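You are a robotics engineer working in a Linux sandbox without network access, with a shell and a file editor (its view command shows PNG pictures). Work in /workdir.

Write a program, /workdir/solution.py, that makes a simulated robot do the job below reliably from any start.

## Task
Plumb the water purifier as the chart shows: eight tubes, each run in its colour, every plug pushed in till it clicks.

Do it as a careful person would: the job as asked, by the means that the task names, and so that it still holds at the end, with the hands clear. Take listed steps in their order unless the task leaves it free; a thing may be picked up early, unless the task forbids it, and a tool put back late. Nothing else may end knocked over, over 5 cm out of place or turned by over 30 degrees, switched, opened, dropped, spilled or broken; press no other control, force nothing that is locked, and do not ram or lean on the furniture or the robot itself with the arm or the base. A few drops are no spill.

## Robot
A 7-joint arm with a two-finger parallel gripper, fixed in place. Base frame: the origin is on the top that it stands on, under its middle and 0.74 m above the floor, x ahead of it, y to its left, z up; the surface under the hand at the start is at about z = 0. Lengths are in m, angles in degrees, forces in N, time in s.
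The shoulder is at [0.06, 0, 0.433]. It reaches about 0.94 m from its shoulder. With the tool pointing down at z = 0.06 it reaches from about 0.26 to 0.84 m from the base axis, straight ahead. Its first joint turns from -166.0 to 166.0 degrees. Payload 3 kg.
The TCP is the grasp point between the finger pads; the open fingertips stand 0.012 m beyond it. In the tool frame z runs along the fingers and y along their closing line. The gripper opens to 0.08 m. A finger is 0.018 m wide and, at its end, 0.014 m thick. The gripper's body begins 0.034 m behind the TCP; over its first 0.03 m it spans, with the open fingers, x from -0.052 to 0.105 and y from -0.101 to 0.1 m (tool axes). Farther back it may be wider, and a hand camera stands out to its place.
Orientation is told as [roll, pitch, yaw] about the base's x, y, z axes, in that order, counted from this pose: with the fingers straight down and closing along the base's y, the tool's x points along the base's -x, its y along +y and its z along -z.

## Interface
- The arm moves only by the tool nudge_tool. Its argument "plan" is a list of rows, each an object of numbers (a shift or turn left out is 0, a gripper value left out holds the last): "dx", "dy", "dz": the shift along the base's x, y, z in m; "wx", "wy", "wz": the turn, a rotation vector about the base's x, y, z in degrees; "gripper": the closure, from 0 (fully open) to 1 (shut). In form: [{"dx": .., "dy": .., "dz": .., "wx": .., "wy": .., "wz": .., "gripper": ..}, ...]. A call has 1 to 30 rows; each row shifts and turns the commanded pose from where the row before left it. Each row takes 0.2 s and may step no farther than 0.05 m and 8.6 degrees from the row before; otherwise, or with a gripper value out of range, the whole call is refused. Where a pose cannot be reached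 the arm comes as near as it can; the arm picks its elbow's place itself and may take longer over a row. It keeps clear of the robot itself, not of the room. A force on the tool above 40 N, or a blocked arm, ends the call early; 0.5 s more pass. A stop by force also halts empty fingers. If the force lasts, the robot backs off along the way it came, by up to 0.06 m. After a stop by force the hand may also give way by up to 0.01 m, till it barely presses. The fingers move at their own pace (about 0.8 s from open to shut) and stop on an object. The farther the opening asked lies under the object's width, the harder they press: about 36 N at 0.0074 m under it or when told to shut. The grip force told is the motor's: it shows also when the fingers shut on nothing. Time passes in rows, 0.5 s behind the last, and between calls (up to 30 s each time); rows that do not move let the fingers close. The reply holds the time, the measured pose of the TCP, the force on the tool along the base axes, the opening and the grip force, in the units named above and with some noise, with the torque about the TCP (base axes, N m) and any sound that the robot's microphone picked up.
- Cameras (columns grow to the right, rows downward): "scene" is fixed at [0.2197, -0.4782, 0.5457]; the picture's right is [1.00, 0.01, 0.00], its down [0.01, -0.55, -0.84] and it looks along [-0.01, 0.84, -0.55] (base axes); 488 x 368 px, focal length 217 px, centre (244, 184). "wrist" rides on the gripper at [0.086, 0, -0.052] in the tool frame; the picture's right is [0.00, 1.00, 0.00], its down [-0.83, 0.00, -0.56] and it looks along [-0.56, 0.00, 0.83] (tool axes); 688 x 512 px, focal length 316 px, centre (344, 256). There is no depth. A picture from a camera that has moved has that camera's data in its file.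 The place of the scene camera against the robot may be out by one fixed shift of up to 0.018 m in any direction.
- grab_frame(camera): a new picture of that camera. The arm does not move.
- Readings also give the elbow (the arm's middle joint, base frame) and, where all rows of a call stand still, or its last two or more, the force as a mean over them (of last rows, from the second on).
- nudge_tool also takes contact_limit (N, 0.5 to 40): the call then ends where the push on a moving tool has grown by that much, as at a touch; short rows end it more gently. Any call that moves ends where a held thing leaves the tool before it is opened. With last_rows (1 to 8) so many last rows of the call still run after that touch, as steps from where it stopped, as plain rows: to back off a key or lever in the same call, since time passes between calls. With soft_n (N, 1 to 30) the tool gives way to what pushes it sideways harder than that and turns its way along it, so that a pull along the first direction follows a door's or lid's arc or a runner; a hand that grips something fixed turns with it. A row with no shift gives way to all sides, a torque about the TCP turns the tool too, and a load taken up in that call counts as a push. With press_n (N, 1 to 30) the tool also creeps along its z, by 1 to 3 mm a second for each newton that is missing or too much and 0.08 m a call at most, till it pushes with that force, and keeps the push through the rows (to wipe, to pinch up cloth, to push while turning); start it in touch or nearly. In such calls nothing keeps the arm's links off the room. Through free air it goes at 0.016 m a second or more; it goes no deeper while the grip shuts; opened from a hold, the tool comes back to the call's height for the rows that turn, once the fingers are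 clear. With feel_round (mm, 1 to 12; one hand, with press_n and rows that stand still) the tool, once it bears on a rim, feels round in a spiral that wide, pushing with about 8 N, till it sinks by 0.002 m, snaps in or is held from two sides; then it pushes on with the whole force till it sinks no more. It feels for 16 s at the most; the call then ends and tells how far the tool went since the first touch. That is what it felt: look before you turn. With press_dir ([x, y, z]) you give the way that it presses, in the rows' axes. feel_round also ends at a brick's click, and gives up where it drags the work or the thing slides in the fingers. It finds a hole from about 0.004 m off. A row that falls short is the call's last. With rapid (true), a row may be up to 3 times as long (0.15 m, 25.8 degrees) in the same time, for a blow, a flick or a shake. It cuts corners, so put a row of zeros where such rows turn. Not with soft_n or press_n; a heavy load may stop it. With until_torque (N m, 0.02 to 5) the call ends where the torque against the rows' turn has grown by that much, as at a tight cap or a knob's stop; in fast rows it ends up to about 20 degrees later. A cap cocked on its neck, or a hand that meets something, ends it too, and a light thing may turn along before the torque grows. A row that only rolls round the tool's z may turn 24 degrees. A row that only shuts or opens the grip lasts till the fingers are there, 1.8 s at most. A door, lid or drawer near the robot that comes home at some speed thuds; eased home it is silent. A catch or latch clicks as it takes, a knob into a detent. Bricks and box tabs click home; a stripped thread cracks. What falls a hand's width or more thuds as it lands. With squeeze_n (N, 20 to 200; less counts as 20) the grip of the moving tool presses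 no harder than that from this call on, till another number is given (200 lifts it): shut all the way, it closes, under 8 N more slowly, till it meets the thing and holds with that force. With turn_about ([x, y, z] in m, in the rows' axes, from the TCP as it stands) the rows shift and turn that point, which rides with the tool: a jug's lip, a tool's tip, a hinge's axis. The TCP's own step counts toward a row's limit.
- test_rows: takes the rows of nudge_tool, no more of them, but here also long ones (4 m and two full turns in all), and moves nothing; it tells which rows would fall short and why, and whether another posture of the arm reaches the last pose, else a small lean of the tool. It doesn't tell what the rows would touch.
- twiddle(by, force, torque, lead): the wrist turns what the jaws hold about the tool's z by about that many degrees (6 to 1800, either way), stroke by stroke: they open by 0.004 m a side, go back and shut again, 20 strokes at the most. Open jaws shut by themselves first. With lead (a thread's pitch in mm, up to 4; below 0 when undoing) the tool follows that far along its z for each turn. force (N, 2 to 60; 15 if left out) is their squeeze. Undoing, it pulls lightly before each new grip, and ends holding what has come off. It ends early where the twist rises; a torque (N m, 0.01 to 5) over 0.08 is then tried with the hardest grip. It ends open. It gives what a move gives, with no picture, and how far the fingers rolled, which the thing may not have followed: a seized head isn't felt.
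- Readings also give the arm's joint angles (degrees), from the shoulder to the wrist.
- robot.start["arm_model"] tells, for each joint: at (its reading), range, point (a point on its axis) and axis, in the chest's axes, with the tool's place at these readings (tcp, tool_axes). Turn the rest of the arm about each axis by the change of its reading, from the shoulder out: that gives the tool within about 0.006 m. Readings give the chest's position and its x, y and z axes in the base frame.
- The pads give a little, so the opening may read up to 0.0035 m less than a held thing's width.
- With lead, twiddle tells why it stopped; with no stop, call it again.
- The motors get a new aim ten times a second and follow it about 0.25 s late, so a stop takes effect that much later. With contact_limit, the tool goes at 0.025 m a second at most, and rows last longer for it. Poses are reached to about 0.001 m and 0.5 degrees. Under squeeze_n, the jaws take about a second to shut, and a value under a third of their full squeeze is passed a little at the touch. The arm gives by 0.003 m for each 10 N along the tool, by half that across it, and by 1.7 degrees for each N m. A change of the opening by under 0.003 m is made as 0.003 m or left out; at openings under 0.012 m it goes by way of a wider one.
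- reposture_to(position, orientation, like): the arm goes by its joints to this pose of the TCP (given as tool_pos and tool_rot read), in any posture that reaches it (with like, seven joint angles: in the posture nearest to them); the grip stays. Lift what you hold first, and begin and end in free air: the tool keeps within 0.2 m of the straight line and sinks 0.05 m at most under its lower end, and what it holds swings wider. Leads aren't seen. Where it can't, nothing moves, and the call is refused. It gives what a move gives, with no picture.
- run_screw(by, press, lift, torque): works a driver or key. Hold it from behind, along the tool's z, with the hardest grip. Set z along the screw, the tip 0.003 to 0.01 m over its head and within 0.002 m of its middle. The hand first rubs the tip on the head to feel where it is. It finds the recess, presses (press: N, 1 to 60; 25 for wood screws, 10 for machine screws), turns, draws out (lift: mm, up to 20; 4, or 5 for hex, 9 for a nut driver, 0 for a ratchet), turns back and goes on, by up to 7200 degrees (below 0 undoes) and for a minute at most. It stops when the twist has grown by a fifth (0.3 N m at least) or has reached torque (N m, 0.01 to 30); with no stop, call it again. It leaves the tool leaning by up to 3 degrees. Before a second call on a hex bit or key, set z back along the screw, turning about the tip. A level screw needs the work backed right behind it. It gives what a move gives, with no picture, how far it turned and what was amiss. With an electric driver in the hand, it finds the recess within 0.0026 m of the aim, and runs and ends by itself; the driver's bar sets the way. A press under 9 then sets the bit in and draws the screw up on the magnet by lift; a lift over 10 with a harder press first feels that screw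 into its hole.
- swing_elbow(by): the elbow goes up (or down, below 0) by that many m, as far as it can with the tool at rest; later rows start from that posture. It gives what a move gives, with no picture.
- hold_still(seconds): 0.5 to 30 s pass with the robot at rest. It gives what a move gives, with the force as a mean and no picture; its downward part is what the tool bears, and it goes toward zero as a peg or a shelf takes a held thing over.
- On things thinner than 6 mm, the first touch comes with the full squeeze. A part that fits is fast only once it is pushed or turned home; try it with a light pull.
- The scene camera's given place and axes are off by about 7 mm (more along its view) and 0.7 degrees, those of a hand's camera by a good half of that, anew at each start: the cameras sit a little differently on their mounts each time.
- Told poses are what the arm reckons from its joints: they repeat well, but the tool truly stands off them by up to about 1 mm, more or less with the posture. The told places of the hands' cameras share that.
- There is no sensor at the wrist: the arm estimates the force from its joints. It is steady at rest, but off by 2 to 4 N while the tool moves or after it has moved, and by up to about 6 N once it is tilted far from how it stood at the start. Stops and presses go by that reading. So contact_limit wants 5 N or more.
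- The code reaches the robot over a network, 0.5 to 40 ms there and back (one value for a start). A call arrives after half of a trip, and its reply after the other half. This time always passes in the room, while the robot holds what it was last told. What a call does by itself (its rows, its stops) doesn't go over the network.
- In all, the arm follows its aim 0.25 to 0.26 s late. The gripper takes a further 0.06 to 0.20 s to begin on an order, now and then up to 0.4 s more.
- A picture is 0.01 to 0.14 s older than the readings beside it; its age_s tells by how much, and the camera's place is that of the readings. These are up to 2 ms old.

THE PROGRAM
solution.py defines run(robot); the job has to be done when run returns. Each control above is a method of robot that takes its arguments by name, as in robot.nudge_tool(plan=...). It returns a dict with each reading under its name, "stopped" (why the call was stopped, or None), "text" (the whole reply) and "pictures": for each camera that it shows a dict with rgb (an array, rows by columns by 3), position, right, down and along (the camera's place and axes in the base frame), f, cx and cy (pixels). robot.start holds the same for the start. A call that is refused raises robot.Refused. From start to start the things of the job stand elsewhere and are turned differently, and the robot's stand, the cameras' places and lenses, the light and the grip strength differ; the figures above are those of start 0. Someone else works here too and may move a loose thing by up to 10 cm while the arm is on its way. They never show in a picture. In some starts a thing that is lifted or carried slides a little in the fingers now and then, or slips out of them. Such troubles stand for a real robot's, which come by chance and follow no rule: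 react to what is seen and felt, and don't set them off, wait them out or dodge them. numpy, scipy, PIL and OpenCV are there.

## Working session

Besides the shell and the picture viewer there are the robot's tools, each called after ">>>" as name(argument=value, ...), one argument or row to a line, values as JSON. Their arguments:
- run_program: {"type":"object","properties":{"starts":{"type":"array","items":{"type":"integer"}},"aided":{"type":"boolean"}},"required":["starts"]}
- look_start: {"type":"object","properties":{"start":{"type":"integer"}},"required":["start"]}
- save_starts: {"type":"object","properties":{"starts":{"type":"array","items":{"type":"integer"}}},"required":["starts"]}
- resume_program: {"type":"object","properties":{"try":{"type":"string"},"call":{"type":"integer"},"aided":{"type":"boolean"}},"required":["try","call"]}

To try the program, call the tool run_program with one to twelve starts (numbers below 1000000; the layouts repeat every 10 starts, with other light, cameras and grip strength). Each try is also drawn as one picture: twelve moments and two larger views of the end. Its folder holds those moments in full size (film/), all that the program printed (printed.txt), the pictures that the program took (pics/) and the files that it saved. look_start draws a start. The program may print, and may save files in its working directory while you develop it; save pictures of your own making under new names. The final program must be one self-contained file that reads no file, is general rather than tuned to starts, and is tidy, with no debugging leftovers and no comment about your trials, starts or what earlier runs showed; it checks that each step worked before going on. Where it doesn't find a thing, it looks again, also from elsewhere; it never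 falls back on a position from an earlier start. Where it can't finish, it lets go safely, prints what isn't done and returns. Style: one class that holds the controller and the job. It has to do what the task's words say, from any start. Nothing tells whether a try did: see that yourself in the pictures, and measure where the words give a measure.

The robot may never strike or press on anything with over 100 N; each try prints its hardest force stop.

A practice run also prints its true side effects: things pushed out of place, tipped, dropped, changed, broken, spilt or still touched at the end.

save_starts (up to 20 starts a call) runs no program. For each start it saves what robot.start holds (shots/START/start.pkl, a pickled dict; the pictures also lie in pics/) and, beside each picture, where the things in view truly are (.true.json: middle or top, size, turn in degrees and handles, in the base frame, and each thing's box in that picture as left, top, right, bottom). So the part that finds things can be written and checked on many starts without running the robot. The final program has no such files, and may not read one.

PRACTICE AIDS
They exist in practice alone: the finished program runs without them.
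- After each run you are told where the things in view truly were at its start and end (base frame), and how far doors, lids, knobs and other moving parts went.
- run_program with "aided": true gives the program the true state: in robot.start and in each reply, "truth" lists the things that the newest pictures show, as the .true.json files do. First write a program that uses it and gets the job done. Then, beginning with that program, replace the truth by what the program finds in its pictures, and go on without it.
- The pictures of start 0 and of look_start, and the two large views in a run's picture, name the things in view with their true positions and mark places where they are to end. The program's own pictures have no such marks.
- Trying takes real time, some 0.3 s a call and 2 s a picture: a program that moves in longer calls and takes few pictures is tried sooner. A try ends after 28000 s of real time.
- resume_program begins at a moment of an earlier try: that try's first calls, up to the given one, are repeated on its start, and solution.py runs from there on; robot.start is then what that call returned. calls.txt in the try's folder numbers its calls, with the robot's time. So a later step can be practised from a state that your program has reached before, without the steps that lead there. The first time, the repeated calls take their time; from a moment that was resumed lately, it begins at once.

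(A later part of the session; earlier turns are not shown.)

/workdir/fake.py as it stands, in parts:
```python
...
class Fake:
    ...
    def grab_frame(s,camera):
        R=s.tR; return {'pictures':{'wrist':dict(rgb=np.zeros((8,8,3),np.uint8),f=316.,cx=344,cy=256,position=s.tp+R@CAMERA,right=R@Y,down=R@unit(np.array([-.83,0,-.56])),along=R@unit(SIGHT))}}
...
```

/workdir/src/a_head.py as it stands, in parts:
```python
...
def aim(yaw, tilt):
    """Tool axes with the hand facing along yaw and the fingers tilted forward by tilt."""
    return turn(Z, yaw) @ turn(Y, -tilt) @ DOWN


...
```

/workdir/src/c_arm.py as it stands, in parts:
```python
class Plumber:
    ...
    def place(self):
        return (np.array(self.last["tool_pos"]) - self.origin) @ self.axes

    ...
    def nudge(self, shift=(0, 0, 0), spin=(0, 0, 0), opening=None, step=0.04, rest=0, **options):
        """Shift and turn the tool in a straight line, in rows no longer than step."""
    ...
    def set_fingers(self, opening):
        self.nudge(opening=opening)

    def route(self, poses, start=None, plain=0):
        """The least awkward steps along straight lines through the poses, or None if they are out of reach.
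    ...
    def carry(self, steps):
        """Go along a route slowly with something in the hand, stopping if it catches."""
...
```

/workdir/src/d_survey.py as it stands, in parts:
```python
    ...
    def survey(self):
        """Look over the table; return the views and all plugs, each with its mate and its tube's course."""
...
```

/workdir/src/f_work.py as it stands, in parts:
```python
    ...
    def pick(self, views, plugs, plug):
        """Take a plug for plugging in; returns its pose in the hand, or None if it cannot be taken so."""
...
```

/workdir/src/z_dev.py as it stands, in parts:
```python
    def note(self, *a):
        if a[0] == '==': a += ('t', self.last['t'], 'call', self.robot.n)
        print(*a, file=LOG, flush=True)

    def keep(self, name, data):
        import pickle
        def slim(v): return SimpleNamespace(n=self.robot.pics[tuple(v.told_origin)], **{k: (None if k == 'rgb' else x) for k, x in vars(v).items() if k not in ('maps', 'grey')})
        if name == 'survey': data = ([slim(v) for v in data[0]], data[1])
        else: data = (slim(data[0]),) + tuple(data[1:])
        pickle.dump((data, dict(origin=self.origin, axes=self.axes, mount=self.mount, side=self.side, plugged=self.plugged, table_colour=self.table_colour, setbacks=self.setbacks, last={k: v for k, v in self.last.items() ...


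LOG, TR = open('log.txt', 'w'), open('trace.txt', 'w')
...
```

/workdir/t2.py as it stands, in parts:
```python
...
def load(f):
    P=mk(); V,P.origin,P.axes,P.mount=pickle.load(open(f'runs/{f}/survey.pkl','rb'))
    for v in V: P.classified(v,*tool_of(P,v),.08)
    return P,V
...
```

View /workdir/v/b.png

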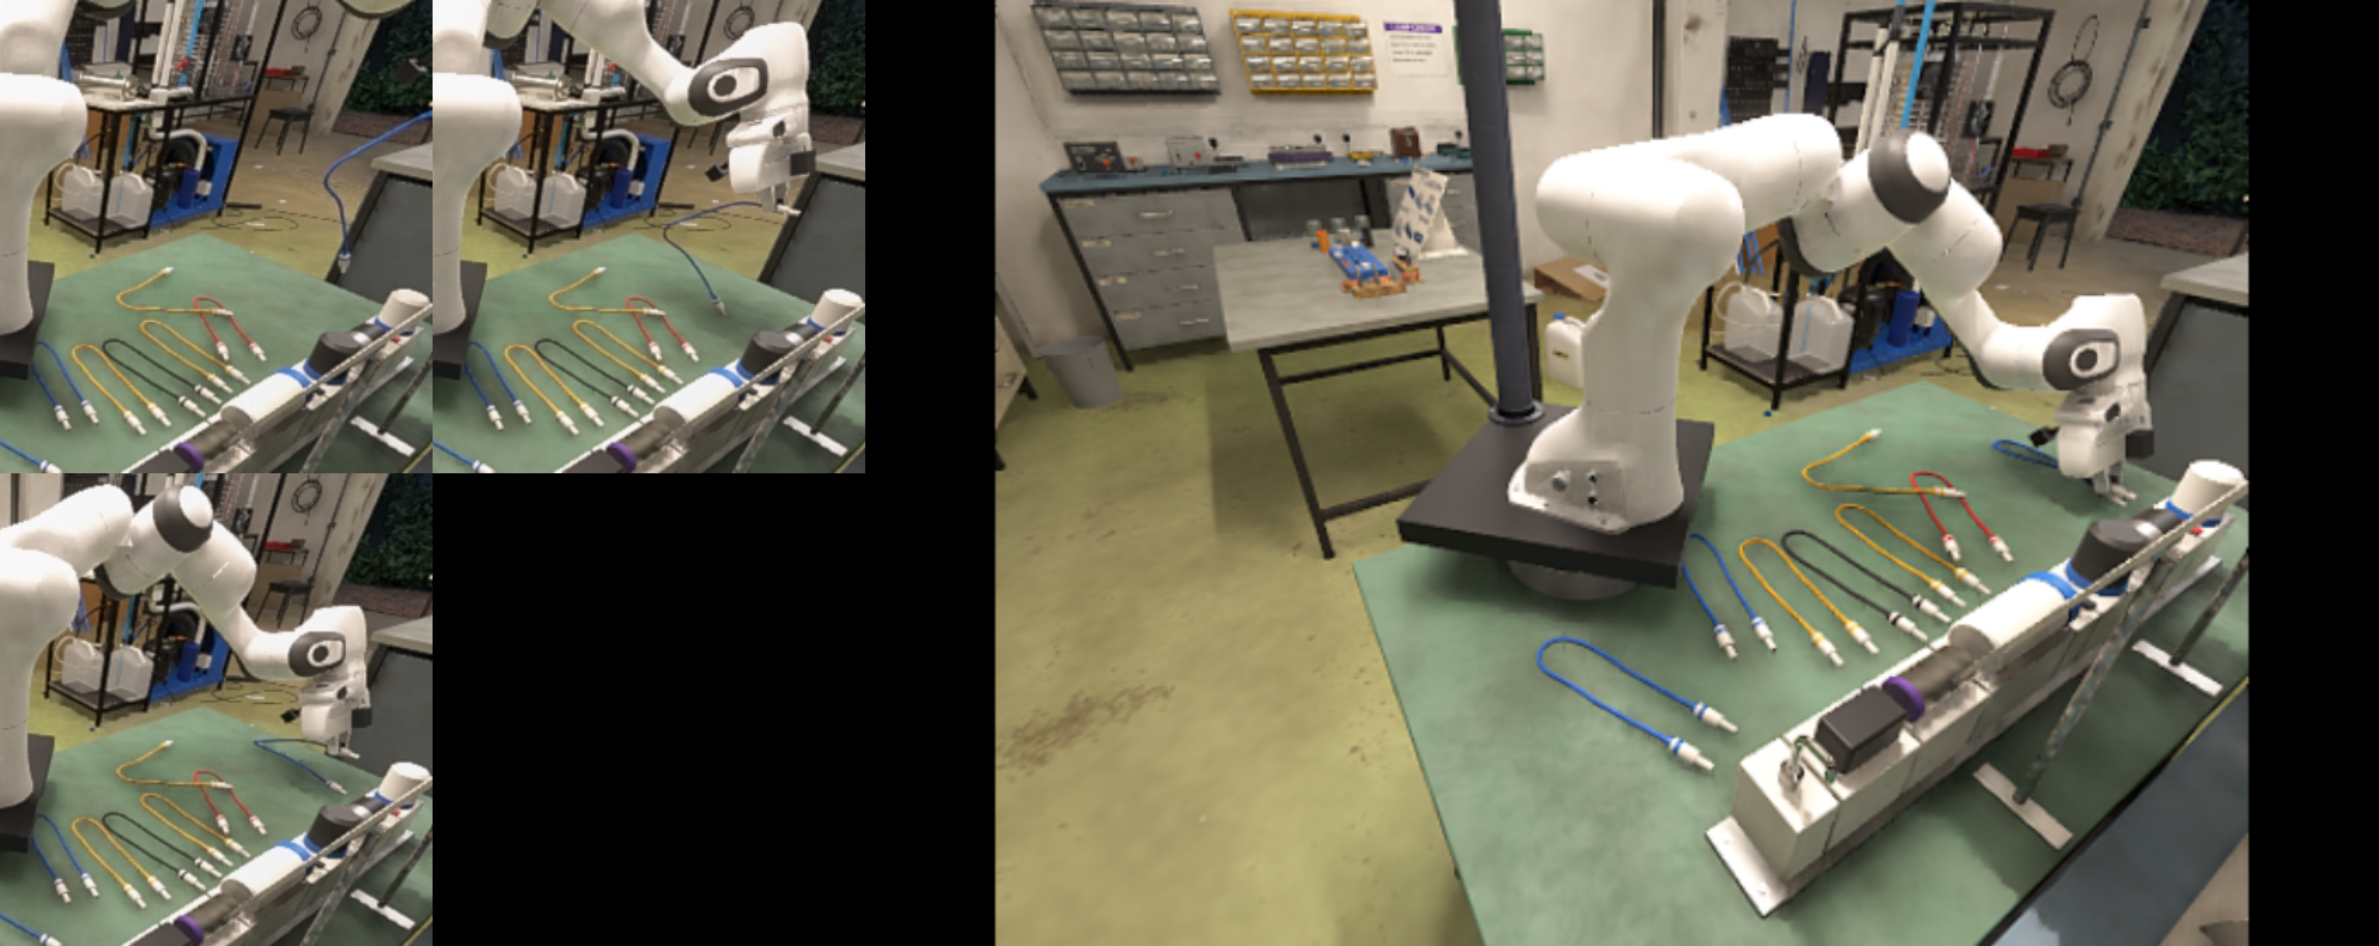

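```bash
cd /workdir; cat > x3.py <<'E'
def resume(P):
    def mate(tag):
        T=P.robot.grab_frame(camera='scene')['truth']
        if tag=='first': print(T[1],file=LOG)
        ps=[((np.array(t['middle'])-P.origin)@P.axes,t) for t in T[1:3] if 'plug' in t['name']]
        p,t=max(ps,key=lambda a:np.linalg.norm(a[0]-P.place)); P.note(tag,P.place.round(2),'mate',p,'rel',(p-P.place).round(2),np.round(t.get('size',0),3))
    for side,hx,dy in ((0,-.05,0),(1,-.05,0),(0,-.09,.1)):
        views,plugs=P.survey(); P.keep('survey',(views,plugs))
        bl=sorted((p for p in plugs if p.colour=='red'),key=lambda p:p.centre[1]); P.note('red',*[p.pose for p in bl])
        grip=P.pick(views,plugs,bl[side])
        if grip is None: P.note('nopick'); continue
        tool=aim(0,22); y0=P.place[1]
        for z in (.1,.2,.3,.36,.42): P.carry(P.route([(np.r_[-.08,y0,z],tool)])); mate('up' if z>.1 else 'first' if side+dy==0 else 'up')
        for z in (.40,.34,.28,.22,.16,.10): P.carry(P.route([(np.r_[hx,.33+dy*max(0,.28-z)/.18,z],tool)])); mate('dn')
        P.carry(P.route([(np.r_[-.07,.43 if side or dy else .24,.08],tool)])); P.nudge((0,0,-.06),contact_limit=8); mate('end')
        P.set_fingers(.028)
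    views,plugs=P.survey(); P.keep('survey',(views,plugs))
E
python3 mkx.py 023_start33 233 0 x3.py; python3 -c "
import json,glob;print(json.load(open(glob.glob('/workdir/shots/0/pics/*scene*.true.json')[0])).__repr__()[:700])"
```

```text
/workdir/runs/023_start33/survey_0233.pkl
{'time_s': 0.0, 'things': [{'name': 'red tube', 'centre': [0.541, 0.308, 0.004], 'corners': [[0.539, 0.386, 0.003], [0.498, 0.374, 0.003], [0.547, 0.209, 0.008], [0.593, 0.224, 0.008]], 'top_z': 0.008, 'box': [306, 180, 338, 203]}, {'name': 'stem plug', 'centre': [0.6, 0.201, 0.008], 'size': [0.015, 0.015, 0.044], 'yaw': -163.0, 'tilt': 90, 'foot_top_z': [0.0, 0.015], 'box': [337, 200, 347, 209]}, {'name': 'stem plug', 'centre': [0.554, 0.187, 0.008], 'size': [0.015, 0.015, 0.044], 'yaw': -163.0, 'tilt': 90, 'foot_top_z': [0.0, 0.015], 'box': [327, 202, 336, 211]}, {'name': 'yellow tube', 'centre': [0.618, 0.4, 0.004], 'corners': [[0.708, 0.358, 0.008], [0.566, 0.465, 0.003], [0.547, 0.438, 
```

```bash
cd /workdir; python3 - <<'E'
s=open('x3.py').read()
s=s.replace("        if tag=='first': print(T[1],file=LOG)\n","        T=T['things'] if isinstance(T,dict) else T\n").replace("t['middle']","t['centre']").replace("np.round(t.get('size',0),3)","t.get('yaw',0)+135,t.get('tilt')")
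open('x3.py','w').write(s)
E
python3 mkx.py 023_start33 233 0 x3.py
```

```text
/workdir/runs/023_start33/survey_0233.pkl
```

>>> resume_program(
  try="023_start33",
  call=233,
  aided=true,
)

```text
start 33: the program ran to its end; ended at 328 s after 24 calls; force stops 0; side effects: none; picture: runs/027_start33/film.png
truly, at the start (base frame, m): red tube middle [0.419, 0.211, 0.004]; stem plug middle [0.527, 0.153, 0.008], turned -129.0 degrees; stem plug middle [0.497, 0.116, 0.008], turned -129.0 degrees; yellow tube middle [0.567, 0.271, 0.009]; stem plug middle [0.688, 0.269, 0.007], turned -97.0 degrees; stem plug middle [0.686, 0.254, 0.008], turned -90.0 degrees; yellow tube middle [0.409, 0.114, 0.004]; stem plug middle [0.507, 0.041, 0.008], turned -138.0 degrees; stem plug middle [0.472, 0.009, 0.008], turned -138.0 degrees; yellow tube middle [0.272, -0.01, 0.004]; stem plug middle [0.362, -0.094, 0.008], turned -144.0 degrees; stem plug middle [0.323, -0.122, 0.008], turned -144.0 degrees; black tube middle [0.339, 0.034, 0.004]; stem plug middle [0.446, -0.025, 0.008], turned -130.0 degrees; stem plug middle [0.415, -0.062, 0.008], turned -130.0 degrees; blue tube middle [0.557, 0.287, 0.009]
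truly, at the end (base frame, m): red tube middle [0.568, 0.315, 0.004]; stem plug middle [0.644, 0.199, 0.008], turned -132.0 degrees; yellow tube middle [0.369, 0.279, 0.004]; stem plug middle [0.511, 0.237, 0.008], turned -86.0 degrees; yellow tube middle [0.409, 0.114, 0.004]; stem plug middle [0.507, 0.041, 0.008], turned -138.0 degrees; stem plug middle [0.472, 0.009, 0.008], turned -138.0 degrees; yellow tube middle [0.272, -0.01, 0.004]; stem plug middle [0.362, -0.094, 0.008], turned -144.0 degrees; stem plug middle [0.323, -0.122, 0.008], turned -144.0 degrees; black tube middle [0.339, 0.034, 0.004]; stem plug middle [0.446, -0.025, 0.008], turned -130.0 degrees; stem plug middle [0.415, -0.062, 0.008], turned -130.0 degrees; stem plug middle [0.77, 0.338, 0.009], turned 43.0 degrees; stem plug middle [0.831, 0.416, 0.008], turned 58.0 degrees; blue tube middle [0.089, -0.22, 0.004]
CRASH
END 0 328.0 4
```

```bash
cd /workdir; R=027_start33; grep -v "relook\|down\|grasp" runs/$R/log.txt | cut -c1-200; python3 mo.py - $R $(ls runs/$R/survey*.pkl | sed 's/.*_0*\([0-9]*\).pkl/\1/' | tail -4) 2>&1 | tail -1
```

```text
red [-0.097  0.287  0.008  6.018  2.015] [-0.142  0.427  0.009 42.03  -2.472]
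Traceback (most recent call last):
  File "solution.py", line 1408, in run
    try: resume(P)
         ~~~~~~^^^
  File "solution.py", line 1398, in resume
    for z in (.1,.2,.3,.36,.42): P.carry(P.route([(np.r_[-.08,y0,z],tool)])); mate('up' if z>.1 else 'first' if side+dy==0 else 'up')
                                 ~~~~~~~^^^^^^^^^^^^^^^^^^^^^^^^^^^^^^^^^^^^
  File "solution.py", line 819, in carry
    raise Trouble("it slipped out of the fingers")
<run_path>.Trouble: it slipped out of the fingers
```

```bash
cd /workdir; R=027_start33; cat runs/$R/log.txt | head -4 | cut -c1-200; tail -5 runs/$R/trace.txt | cut -c1-900
```

```text
red [-0.097  0.287  0.008  6.018  2.015] [-0.142  0.427  0.009 42.03  -2.472]
relook [-0.097  0.287  0.008  6.018  2.015] [-0.3 -0.2 -0.2  0.  -1.5] 0.96
grasp 0.0 0.031 skew 0 tilt 22
down [-0.  -0.5 -0.1] False
253 nudge_tool {'plan': (1, {'dx': 0.0, 'dy': 0.0, 'dz': 0.0, 'wx': 0.0, 'wy': 0.0, 'wz': 0.0, 'gripper': np.float64(0.6125)})} => ['t: 322.1', 'tool_pos: [0.6215, 0.2212, 0.0653]', 'tool_rot: [0.0, -22.1, -38.9]', 'force: [2.9, 0.7, 0.7]', 'mean force: [2.89, 0.69, 0.74]', 'grip_width: 0.0313', 'finger_force: 0.0', 'joint angles: [82.7, 75.4, -53.4, 108.9, 72.4, 30.9, 29.5]', "joints allow a turn about the tool's z of: [90.0, -320.0]"]
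254 nudge_tool {'plan': (2, {'dx': -0.00021922564348521723, 'dy': 0.00015011742465066968, 'dz': -0.009681877282467269, 'wx': 0.03138043037708734, 'wy': 0.03892645324414042, 'wz': 0.02609210618884032})} => ['t: 323.0', 'tool_pos: [0.6212, 0.2215, 0.0463]', 'tool_rot: [0.0, -22.1, -38.9]', 'force: [1.2, -0.6, 1.3]', 'grip_width: 0.0313', 'finger_force: 0.1', 'joint angles: [81.9, 77.8, -52.2, 107.0, 74.1, 30.4, 29.5]', "joints allow a turn about the tool's z of: [90.0, -330.0]"]
255 nudge_tool {'plan': (7, {'dx': -1.9778755281478384e-05, 'dy': 3.354990019701803e-08, 'dz': -0.004337679223562078, 'wx': 0.0, 'wy': 0.0, 'wz': 0.0}), 'contact_limit': 7} => ['t: 325.0', 'tool_pos: [0.6207, 0.2212, 0.0158]', 'tool_rot: [-0.1, -22.1, -38.9]', 'force: [0.9, -2.3, 1.2]', 'grip_width: 0.0313', 'finger_force: 0.1', 'joint angles: [79.8, 80.5, -49.5, 104.0, 75.0, 28.4, 30.0]', "joints allow a turn about the tool's z of: [90.0, -330.0]"]
256 nudge_tool {'plan': (1, {'dx': 0.0, 'dy': 0.0, 'dz': 0.0, 'wx': 0.0, 'wy': 0.0, 'wz': 0.0, 'gripper': 1.0})} => ['t: 326.1', 'tool_pos: [0.6213, 0.2218, 0.0155]', 'tool_rot: [-0.1, -22.1, -38.9]', 'force: [2.5, -0.2, 1.1]', 'mean force: [2.15, -0.69, 1.2]', 'grip_width: 0.0135', 'finger_force: 40.9', 'joint angles: [79.8, 80.6, -49.6, 103.8, 74.9, 28.4, 30.1]', "joints allow a turn about the tool's z of: [90.0, -330.0]"]
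257 nudge_tool {'plan': (2, {'dx': 0.006197888310862881, 'dy': -0.00617585194375631, 'dz': 0.02111728781932933, 'wx': 0.033957817257646565, 'wy': 0.003135173817046364, 'wz': -1.4901044463254975}), 'contact_limit': 12} => ['t: 328.0', 'tool_pos: [0.6316, 0.2119, 0.0508]', 'tool_rot: [0.0, -22.1, -41.4]', 'force: [2.3, -0.3, 0.8]', 'grip_width: 0.0', 'finger_force: 29.1', 'joint angles: [80.6, 78.2, -53.3, 106.1, 73.0, 31.8, 31.7]', "joints allow a turn about the tool's z of: [90.0, -330.0]", 'stopped in row 2: the held thing left the tool; the commanded pose is now the measured one']
```

```bash
cd /workdir; ls; wc -l src/*; cat mk.sh; cat src/a_head.py
```

```text
dv.py
fake.py
kin.py
kin2.py
lg.py
lib0.py
lib1.py
mk.sh
mkx.py
mo.py
mont.py
old
pics
plotk.py
pm.py
ports.py
runs
sc.py
shots
solution.py
src
start0
t1.py
t10.py
t11.py
t2.py
t3.py
t4.py
t5.py
t6.py
t7.py
t8.py
t9.py
t_kin.py
t_kin2.py
t_kin3.py
t_kin4.py
t_rows.py
tr.py
tri.py
v
x1.py
x2.py
x3.py
  212 src/a_head.py
  378 src/b_see.py
  366 src/c_arm.py
   68 src/d_survey.py
  110 src/e_plan.py
  208 src/f_work.py
   38 src/z_dev.py
   16 src/z_exp.py
 1396 total
#!/bin/bash
cd /workdir; (cat src/[a-m]_*.py src/z_dev.py; echo "STEPS = ${1:-30}") > solution.py; python3 -c "import ast;ast.parse(open('solution.py').read())" && python3 -m pyflakes solution.py 2>/dev/null | head; wc -l solution.py
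"""Plumb the water purifier: run eight tubes between its sixteen push-in ports.

Once the purifier is found, all places are in its frame: the origin is on the table
under the middle of the port face, x goes into the face, y to the left and z up.
"""
from itertools import combinations, product
from types import SimpleNamespace

import cv2
import numpy as np
from scipy.ndimage import map_coordinates
from scipy.optimize import least_squares
from scipy.spatial.distance import cdist
from scipy.spatial.transform import Rotation

PORTS = ["SEDIMENT IN", "SEDIMENT OUT", "FEED OUT", "PUMP IN", "PUMP OUT", "CARBON IN",
         "CARBON OUT", "DRAIN IN", "MEMBRANE IN", "PURE", "WASTE", "LAMP IN", "LAMP OUT",
         "METER IN", "METER OUT", "TAP IN"]
CHART = [("red", 2, 0), ("yellow", 1, 5), ("yellow", 6, 3), ("yellow", 4, 8),
         ("black", 10, 7), ("blue", 9, 13), ("blue", 14, 11), ("blue", 12, 15)]
COLOURS = ("red", "yellow", "black", "blue")
PITCH, PORT_HEIGHT, RING = 0.048, 0.040, 0.0116
TIP, SHOULDER, COLLET = 0.022, 0.006, 0.026
TUBE_STEPS, TUBE_STEP = 42, 0.009

X, Y, Z = np.eye(3)
DOWN = np.diag([-1.0, 1.0, -1.0])
POLE = np.array([-0.16, 0.15])
STAND = np.array([[-0.21, -0.135, 0.064], [0.152, 0.195, 0.102]])
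CAMERA = np.array([0.086, 0.0, -0.052])
SIGHT = np.array([-0.56, 0.0, 0.83])
OPEN, TILT, HOVER, CARRY = 0.08, 22, 0.05, 0.10
SHOWING = np.array([-0.012, 0, -0.003])
GOOD_GRIP = np.array([0.018, 0, -0.008, 0, 0])


class Trouble(Exception):
    """A step did not work out."""


# ---------------------------------------------------------------- geometry

def unit(v):
    return v / np.maximum(np.linalg.norm(v, axis=-1, keepdims=True), 1e-12)


def turn(axis, degrees):
    return Rotation.from_rotvec(np.radians(degrees) * axis).as_matrix()


def aim(yaw, tilt):
    """Tool axes with the hand facing along yaw and the fingers tilted forward by tilt."""
    return turn(Z, yaw) @ turn(Y, -tilt) @ DOWN


def rotation_between(start, end):
    """Rotation vector, in degrees, that takes one set of axes to another."""
    return np.degrees(Rotation.from_matrix(end @ start.T).as_rotvec())


def bearing(v):
    return np.degrees(np.arctan2(v[..., 1], v[..., 0]))


def wrapped(degrees):
    return (degrees + 180) % 360 - 180


def port_place(index):
    return np.multiply.outer((7.5 - np.asarray(index)) * PITCH, Y) + PORT_HEIGHT * Z


def grid(xs, ys, zs):
    return np.array(list(product(xs, ys, zs)), float)


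def box_distance(points, low, high):
    """Distance of points from an upright box, below zero inside it."""
    beyond = np.maximum(np.subtract(low, points), np.subtract(points, high))
    return np.linalg.norm(np.maximum(beyond, 0), axis=-1) + np.minimum(beyond.max(-1), 0)


def finger_points(opening):
    """Points on the outline of both fingers, in the tool frame."""
    sides = opening / 2 + np.array([0.0, 0.007, 0.014])
    return grid([-0.009, 0, 0.009], np.r_[sides, -sides], [0.012, -0.004, -0.02])


def body_points():
    """Points on the outline of the gripper's body, its bracket and its camera, in the tool frame."""
    across = np.linspace(-0.101, 0.101, 21)
    return np.vstack([grid([-0.021, 0, 0.021], across, [-0.034]),
                      grid([-0.03, 0.03], across[::4], [-0.065, -0.11]),
                      grid([-0.052], [-0.03, 0, 0.03], [-0.057, -0.11]),
                      grid([-0.05, 0.05], [-0.05, 0.05], [-0.15, -0.25]),
                      grid([0.076, 0.104], [-0.014, 0.014], [-0.044, -0.062]),
                      grid([0.089], [-0.014, 0.014], [-0.034])])


# ---------------------------------------------------------------- pictures

def project(view, points):
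    seen = (points - view.origin) @ view.axes
    return seen[..., :2] / np.maximum(seen[..., 2:], 1e-3) * view.focal + view.centre


def rays(view, pixels):
    flat = (pixels - view.centre) / view.focal
    return np.concatenate([flat, np.ones_like(flat[..., :1])], -1) @ view.axes.T


def at_height(view, pixels, z):
    ray = rays(view, pixels)
    return view.origin + ray * (z - view.origin[2]) / np.minimum(ray[..., 2:], -1e-3)


def sample(view, image, points, outside=np.nan):
    """Values of a one-channel image at the places where the points are seen."""
    pixels = project(view, points)
    return map_coordinates(image, [pixels[..., 1], pixels[..., 0]], order=1, cval=outside)


def ring_likeness(view, centres, along):
    """Correlation with a port's ring pattern at each centre, on a face running along `along`."""
    radii = np.array([0.001, 0.0025, 0.0062, 0.0089, 0.0102, 0.0132, 0.0145])
    shade = np.repeat([0.1, 0.1, 0.9, 0.4, 0.4, 1.0, 1.0], 12)
    angles = np.arange(12) * np.pi / 6
    spokes = np.outer(np.cos(angles), along) + np.outer(np.sin(angles), Z)
    seen = sample(view, view.grey, centres[:, None] + (radii[:, None, None] * spokes).reshape(-1, 3))
    return np.nan_to_num(unit(seen - seen.mean(1, keepdims=True)) @ unit(shade - shade.mean()))


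def find_row(view):
    """The best row of ports in a view: (its score, a port's place, the bearing into the face)."""
    dark = cv2.GaussianBlur(view.grey, (0, 0), 3.0) - cv2.GaussianBlur(view.grey, (0, 0), 1.0)
    rows, cols = np.nonzero((dark == cv2.dilate(dark, np.ones((5, 5)))) & (dark > 6))
    spots = at_height(view, np.c_[cols, rows].astype(float), PORT_HEIGHT)
    spots = spots[np.linalg.norm(spots - view.origin, axis=1) < 0.7]
    best = 0, None, None
    if len(spots) < 3:
        return best
    likeness = np.max([ring_likeness(view, spots, turn(Z, a) @ Y) for a in range(-90, 90, 15)], 0)
    spots = spots[likeness > 0.7]
    for a, b in combinations(spots, 2):
        if abs(np.linalg.norm(b - a) / PITCH - 1) > 0.1:
            continue
        origin, step = a, b - a
        for reach in (2, 5, 16):
            index = np.round((spots - origin) @ step / (step @ step))
            near = np.linalg.norm(spots - origin - np.outer(index, step), axis=1) < 0.005
            near &= np.abs(index) <= reach
            if len(set(index[near])) < 3:
                break
            step, origin = np.polyfit(index[near], spots[near], 1)
        else:
            score = np.maximum(0, ring_likeness(view, spots[near], unit(step)) - 0.7).sum()
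            if score > best[0]:
                inward = np.cross(step, Z)
                inward *= np.sign(inward @ (origin - view.origin))
                best = score, origin + step * np.round(np.median(index[near])), float(bearing(inward))
    return best


def ring_edges(view, centre, reach=0.002):
    """Spokes of a ring on the face, and how far outside its radius the rim is seen on each."""
    angles = np.arange(48) * np.pi / 24
    spokes = np.outer(np.cos(angles), Y) + np.outer(np.sin(angles), Z)
    offsets = np.linspace(-reach, reach, 33)
    seen = sample(view, view.grey, centre + (RING + offsets)[:, None] * spokes[:, None])
    rise = np.gradient(cv2.GaussianBlur(np.log(seen + 10), (0, 0), sigmaX=2, sigmaY=1e-3), axis=1)
    peak, good = subsample_peak(rise)
    good &= np.nan_to_num(seen[:, -4:].mean(1)) > 1.25 * np.nan_to_num(seen[:, :4].mean(1))
    return spokes[good], np.interp(peak[good], np.arange(33), offsets)


def subsample_peak(profiles):
    """Place of each row's highest value, between samples, and whether it is a true peak."""
    good = np.isfinite(profiles).all(1)
    profiles = np.nan_to_num(profiles)
    top = profiles.argmax(1)
    good &= (top > 0) & (top < profiles.shape[1] - 1)
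    top = np.clip(top, 1, profiles.shape[1] - 2)
    left, mid, right = (profiles[np.arange(len(top)), top + k] for k in (-1, 0, 1))
    return top + 0.5 * (left - right) / np.minimum(left - 2 * mid + right, -1e-9), good


def robust_fit(design, values, scale):
    """Linear fit that disregards outliers: the solution and its residuals."""
    weights = np.ones(len(values))
    for width in (4, 2, 1, 1, 1, 1):
        solution = np.linalg.lstsq(design * weights[:, None], values * weights, rcond=None)[0]
        residuals = values - design @ solution
        weights = 1 / (1 + (residuals / (scale * width)) ** 2)
    return solution, residuals


def find_ring(view, expected, reach):
    """Middle of the open port within reach of the expected place on the face, or None."""
    steps = np.arange(-reach, reach + 1e-6, 0.001)
    trials = expected + np.array([(0, y, z) for y, z in product(steps, steps)])
    likeness = ring_likeness(view, trials, Y)
    if likeness.max() < 0.8:
        return None
    centre = trials[likeness.argmax()]
    for _ in range(2):
        spokes, offsets = ring_edges(view, centre)
        if len(spokes) < 36:
            return None
        shift, residuals = robust_fit(np.c_[spokes[:, 1:], np.ones(len(spokes))], offsets, 0.0004)
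        centre = centre + [0, shift[0], shift[1]]
    return centre if np.median(np.abs(residuals)) < 0.0006 else None
```

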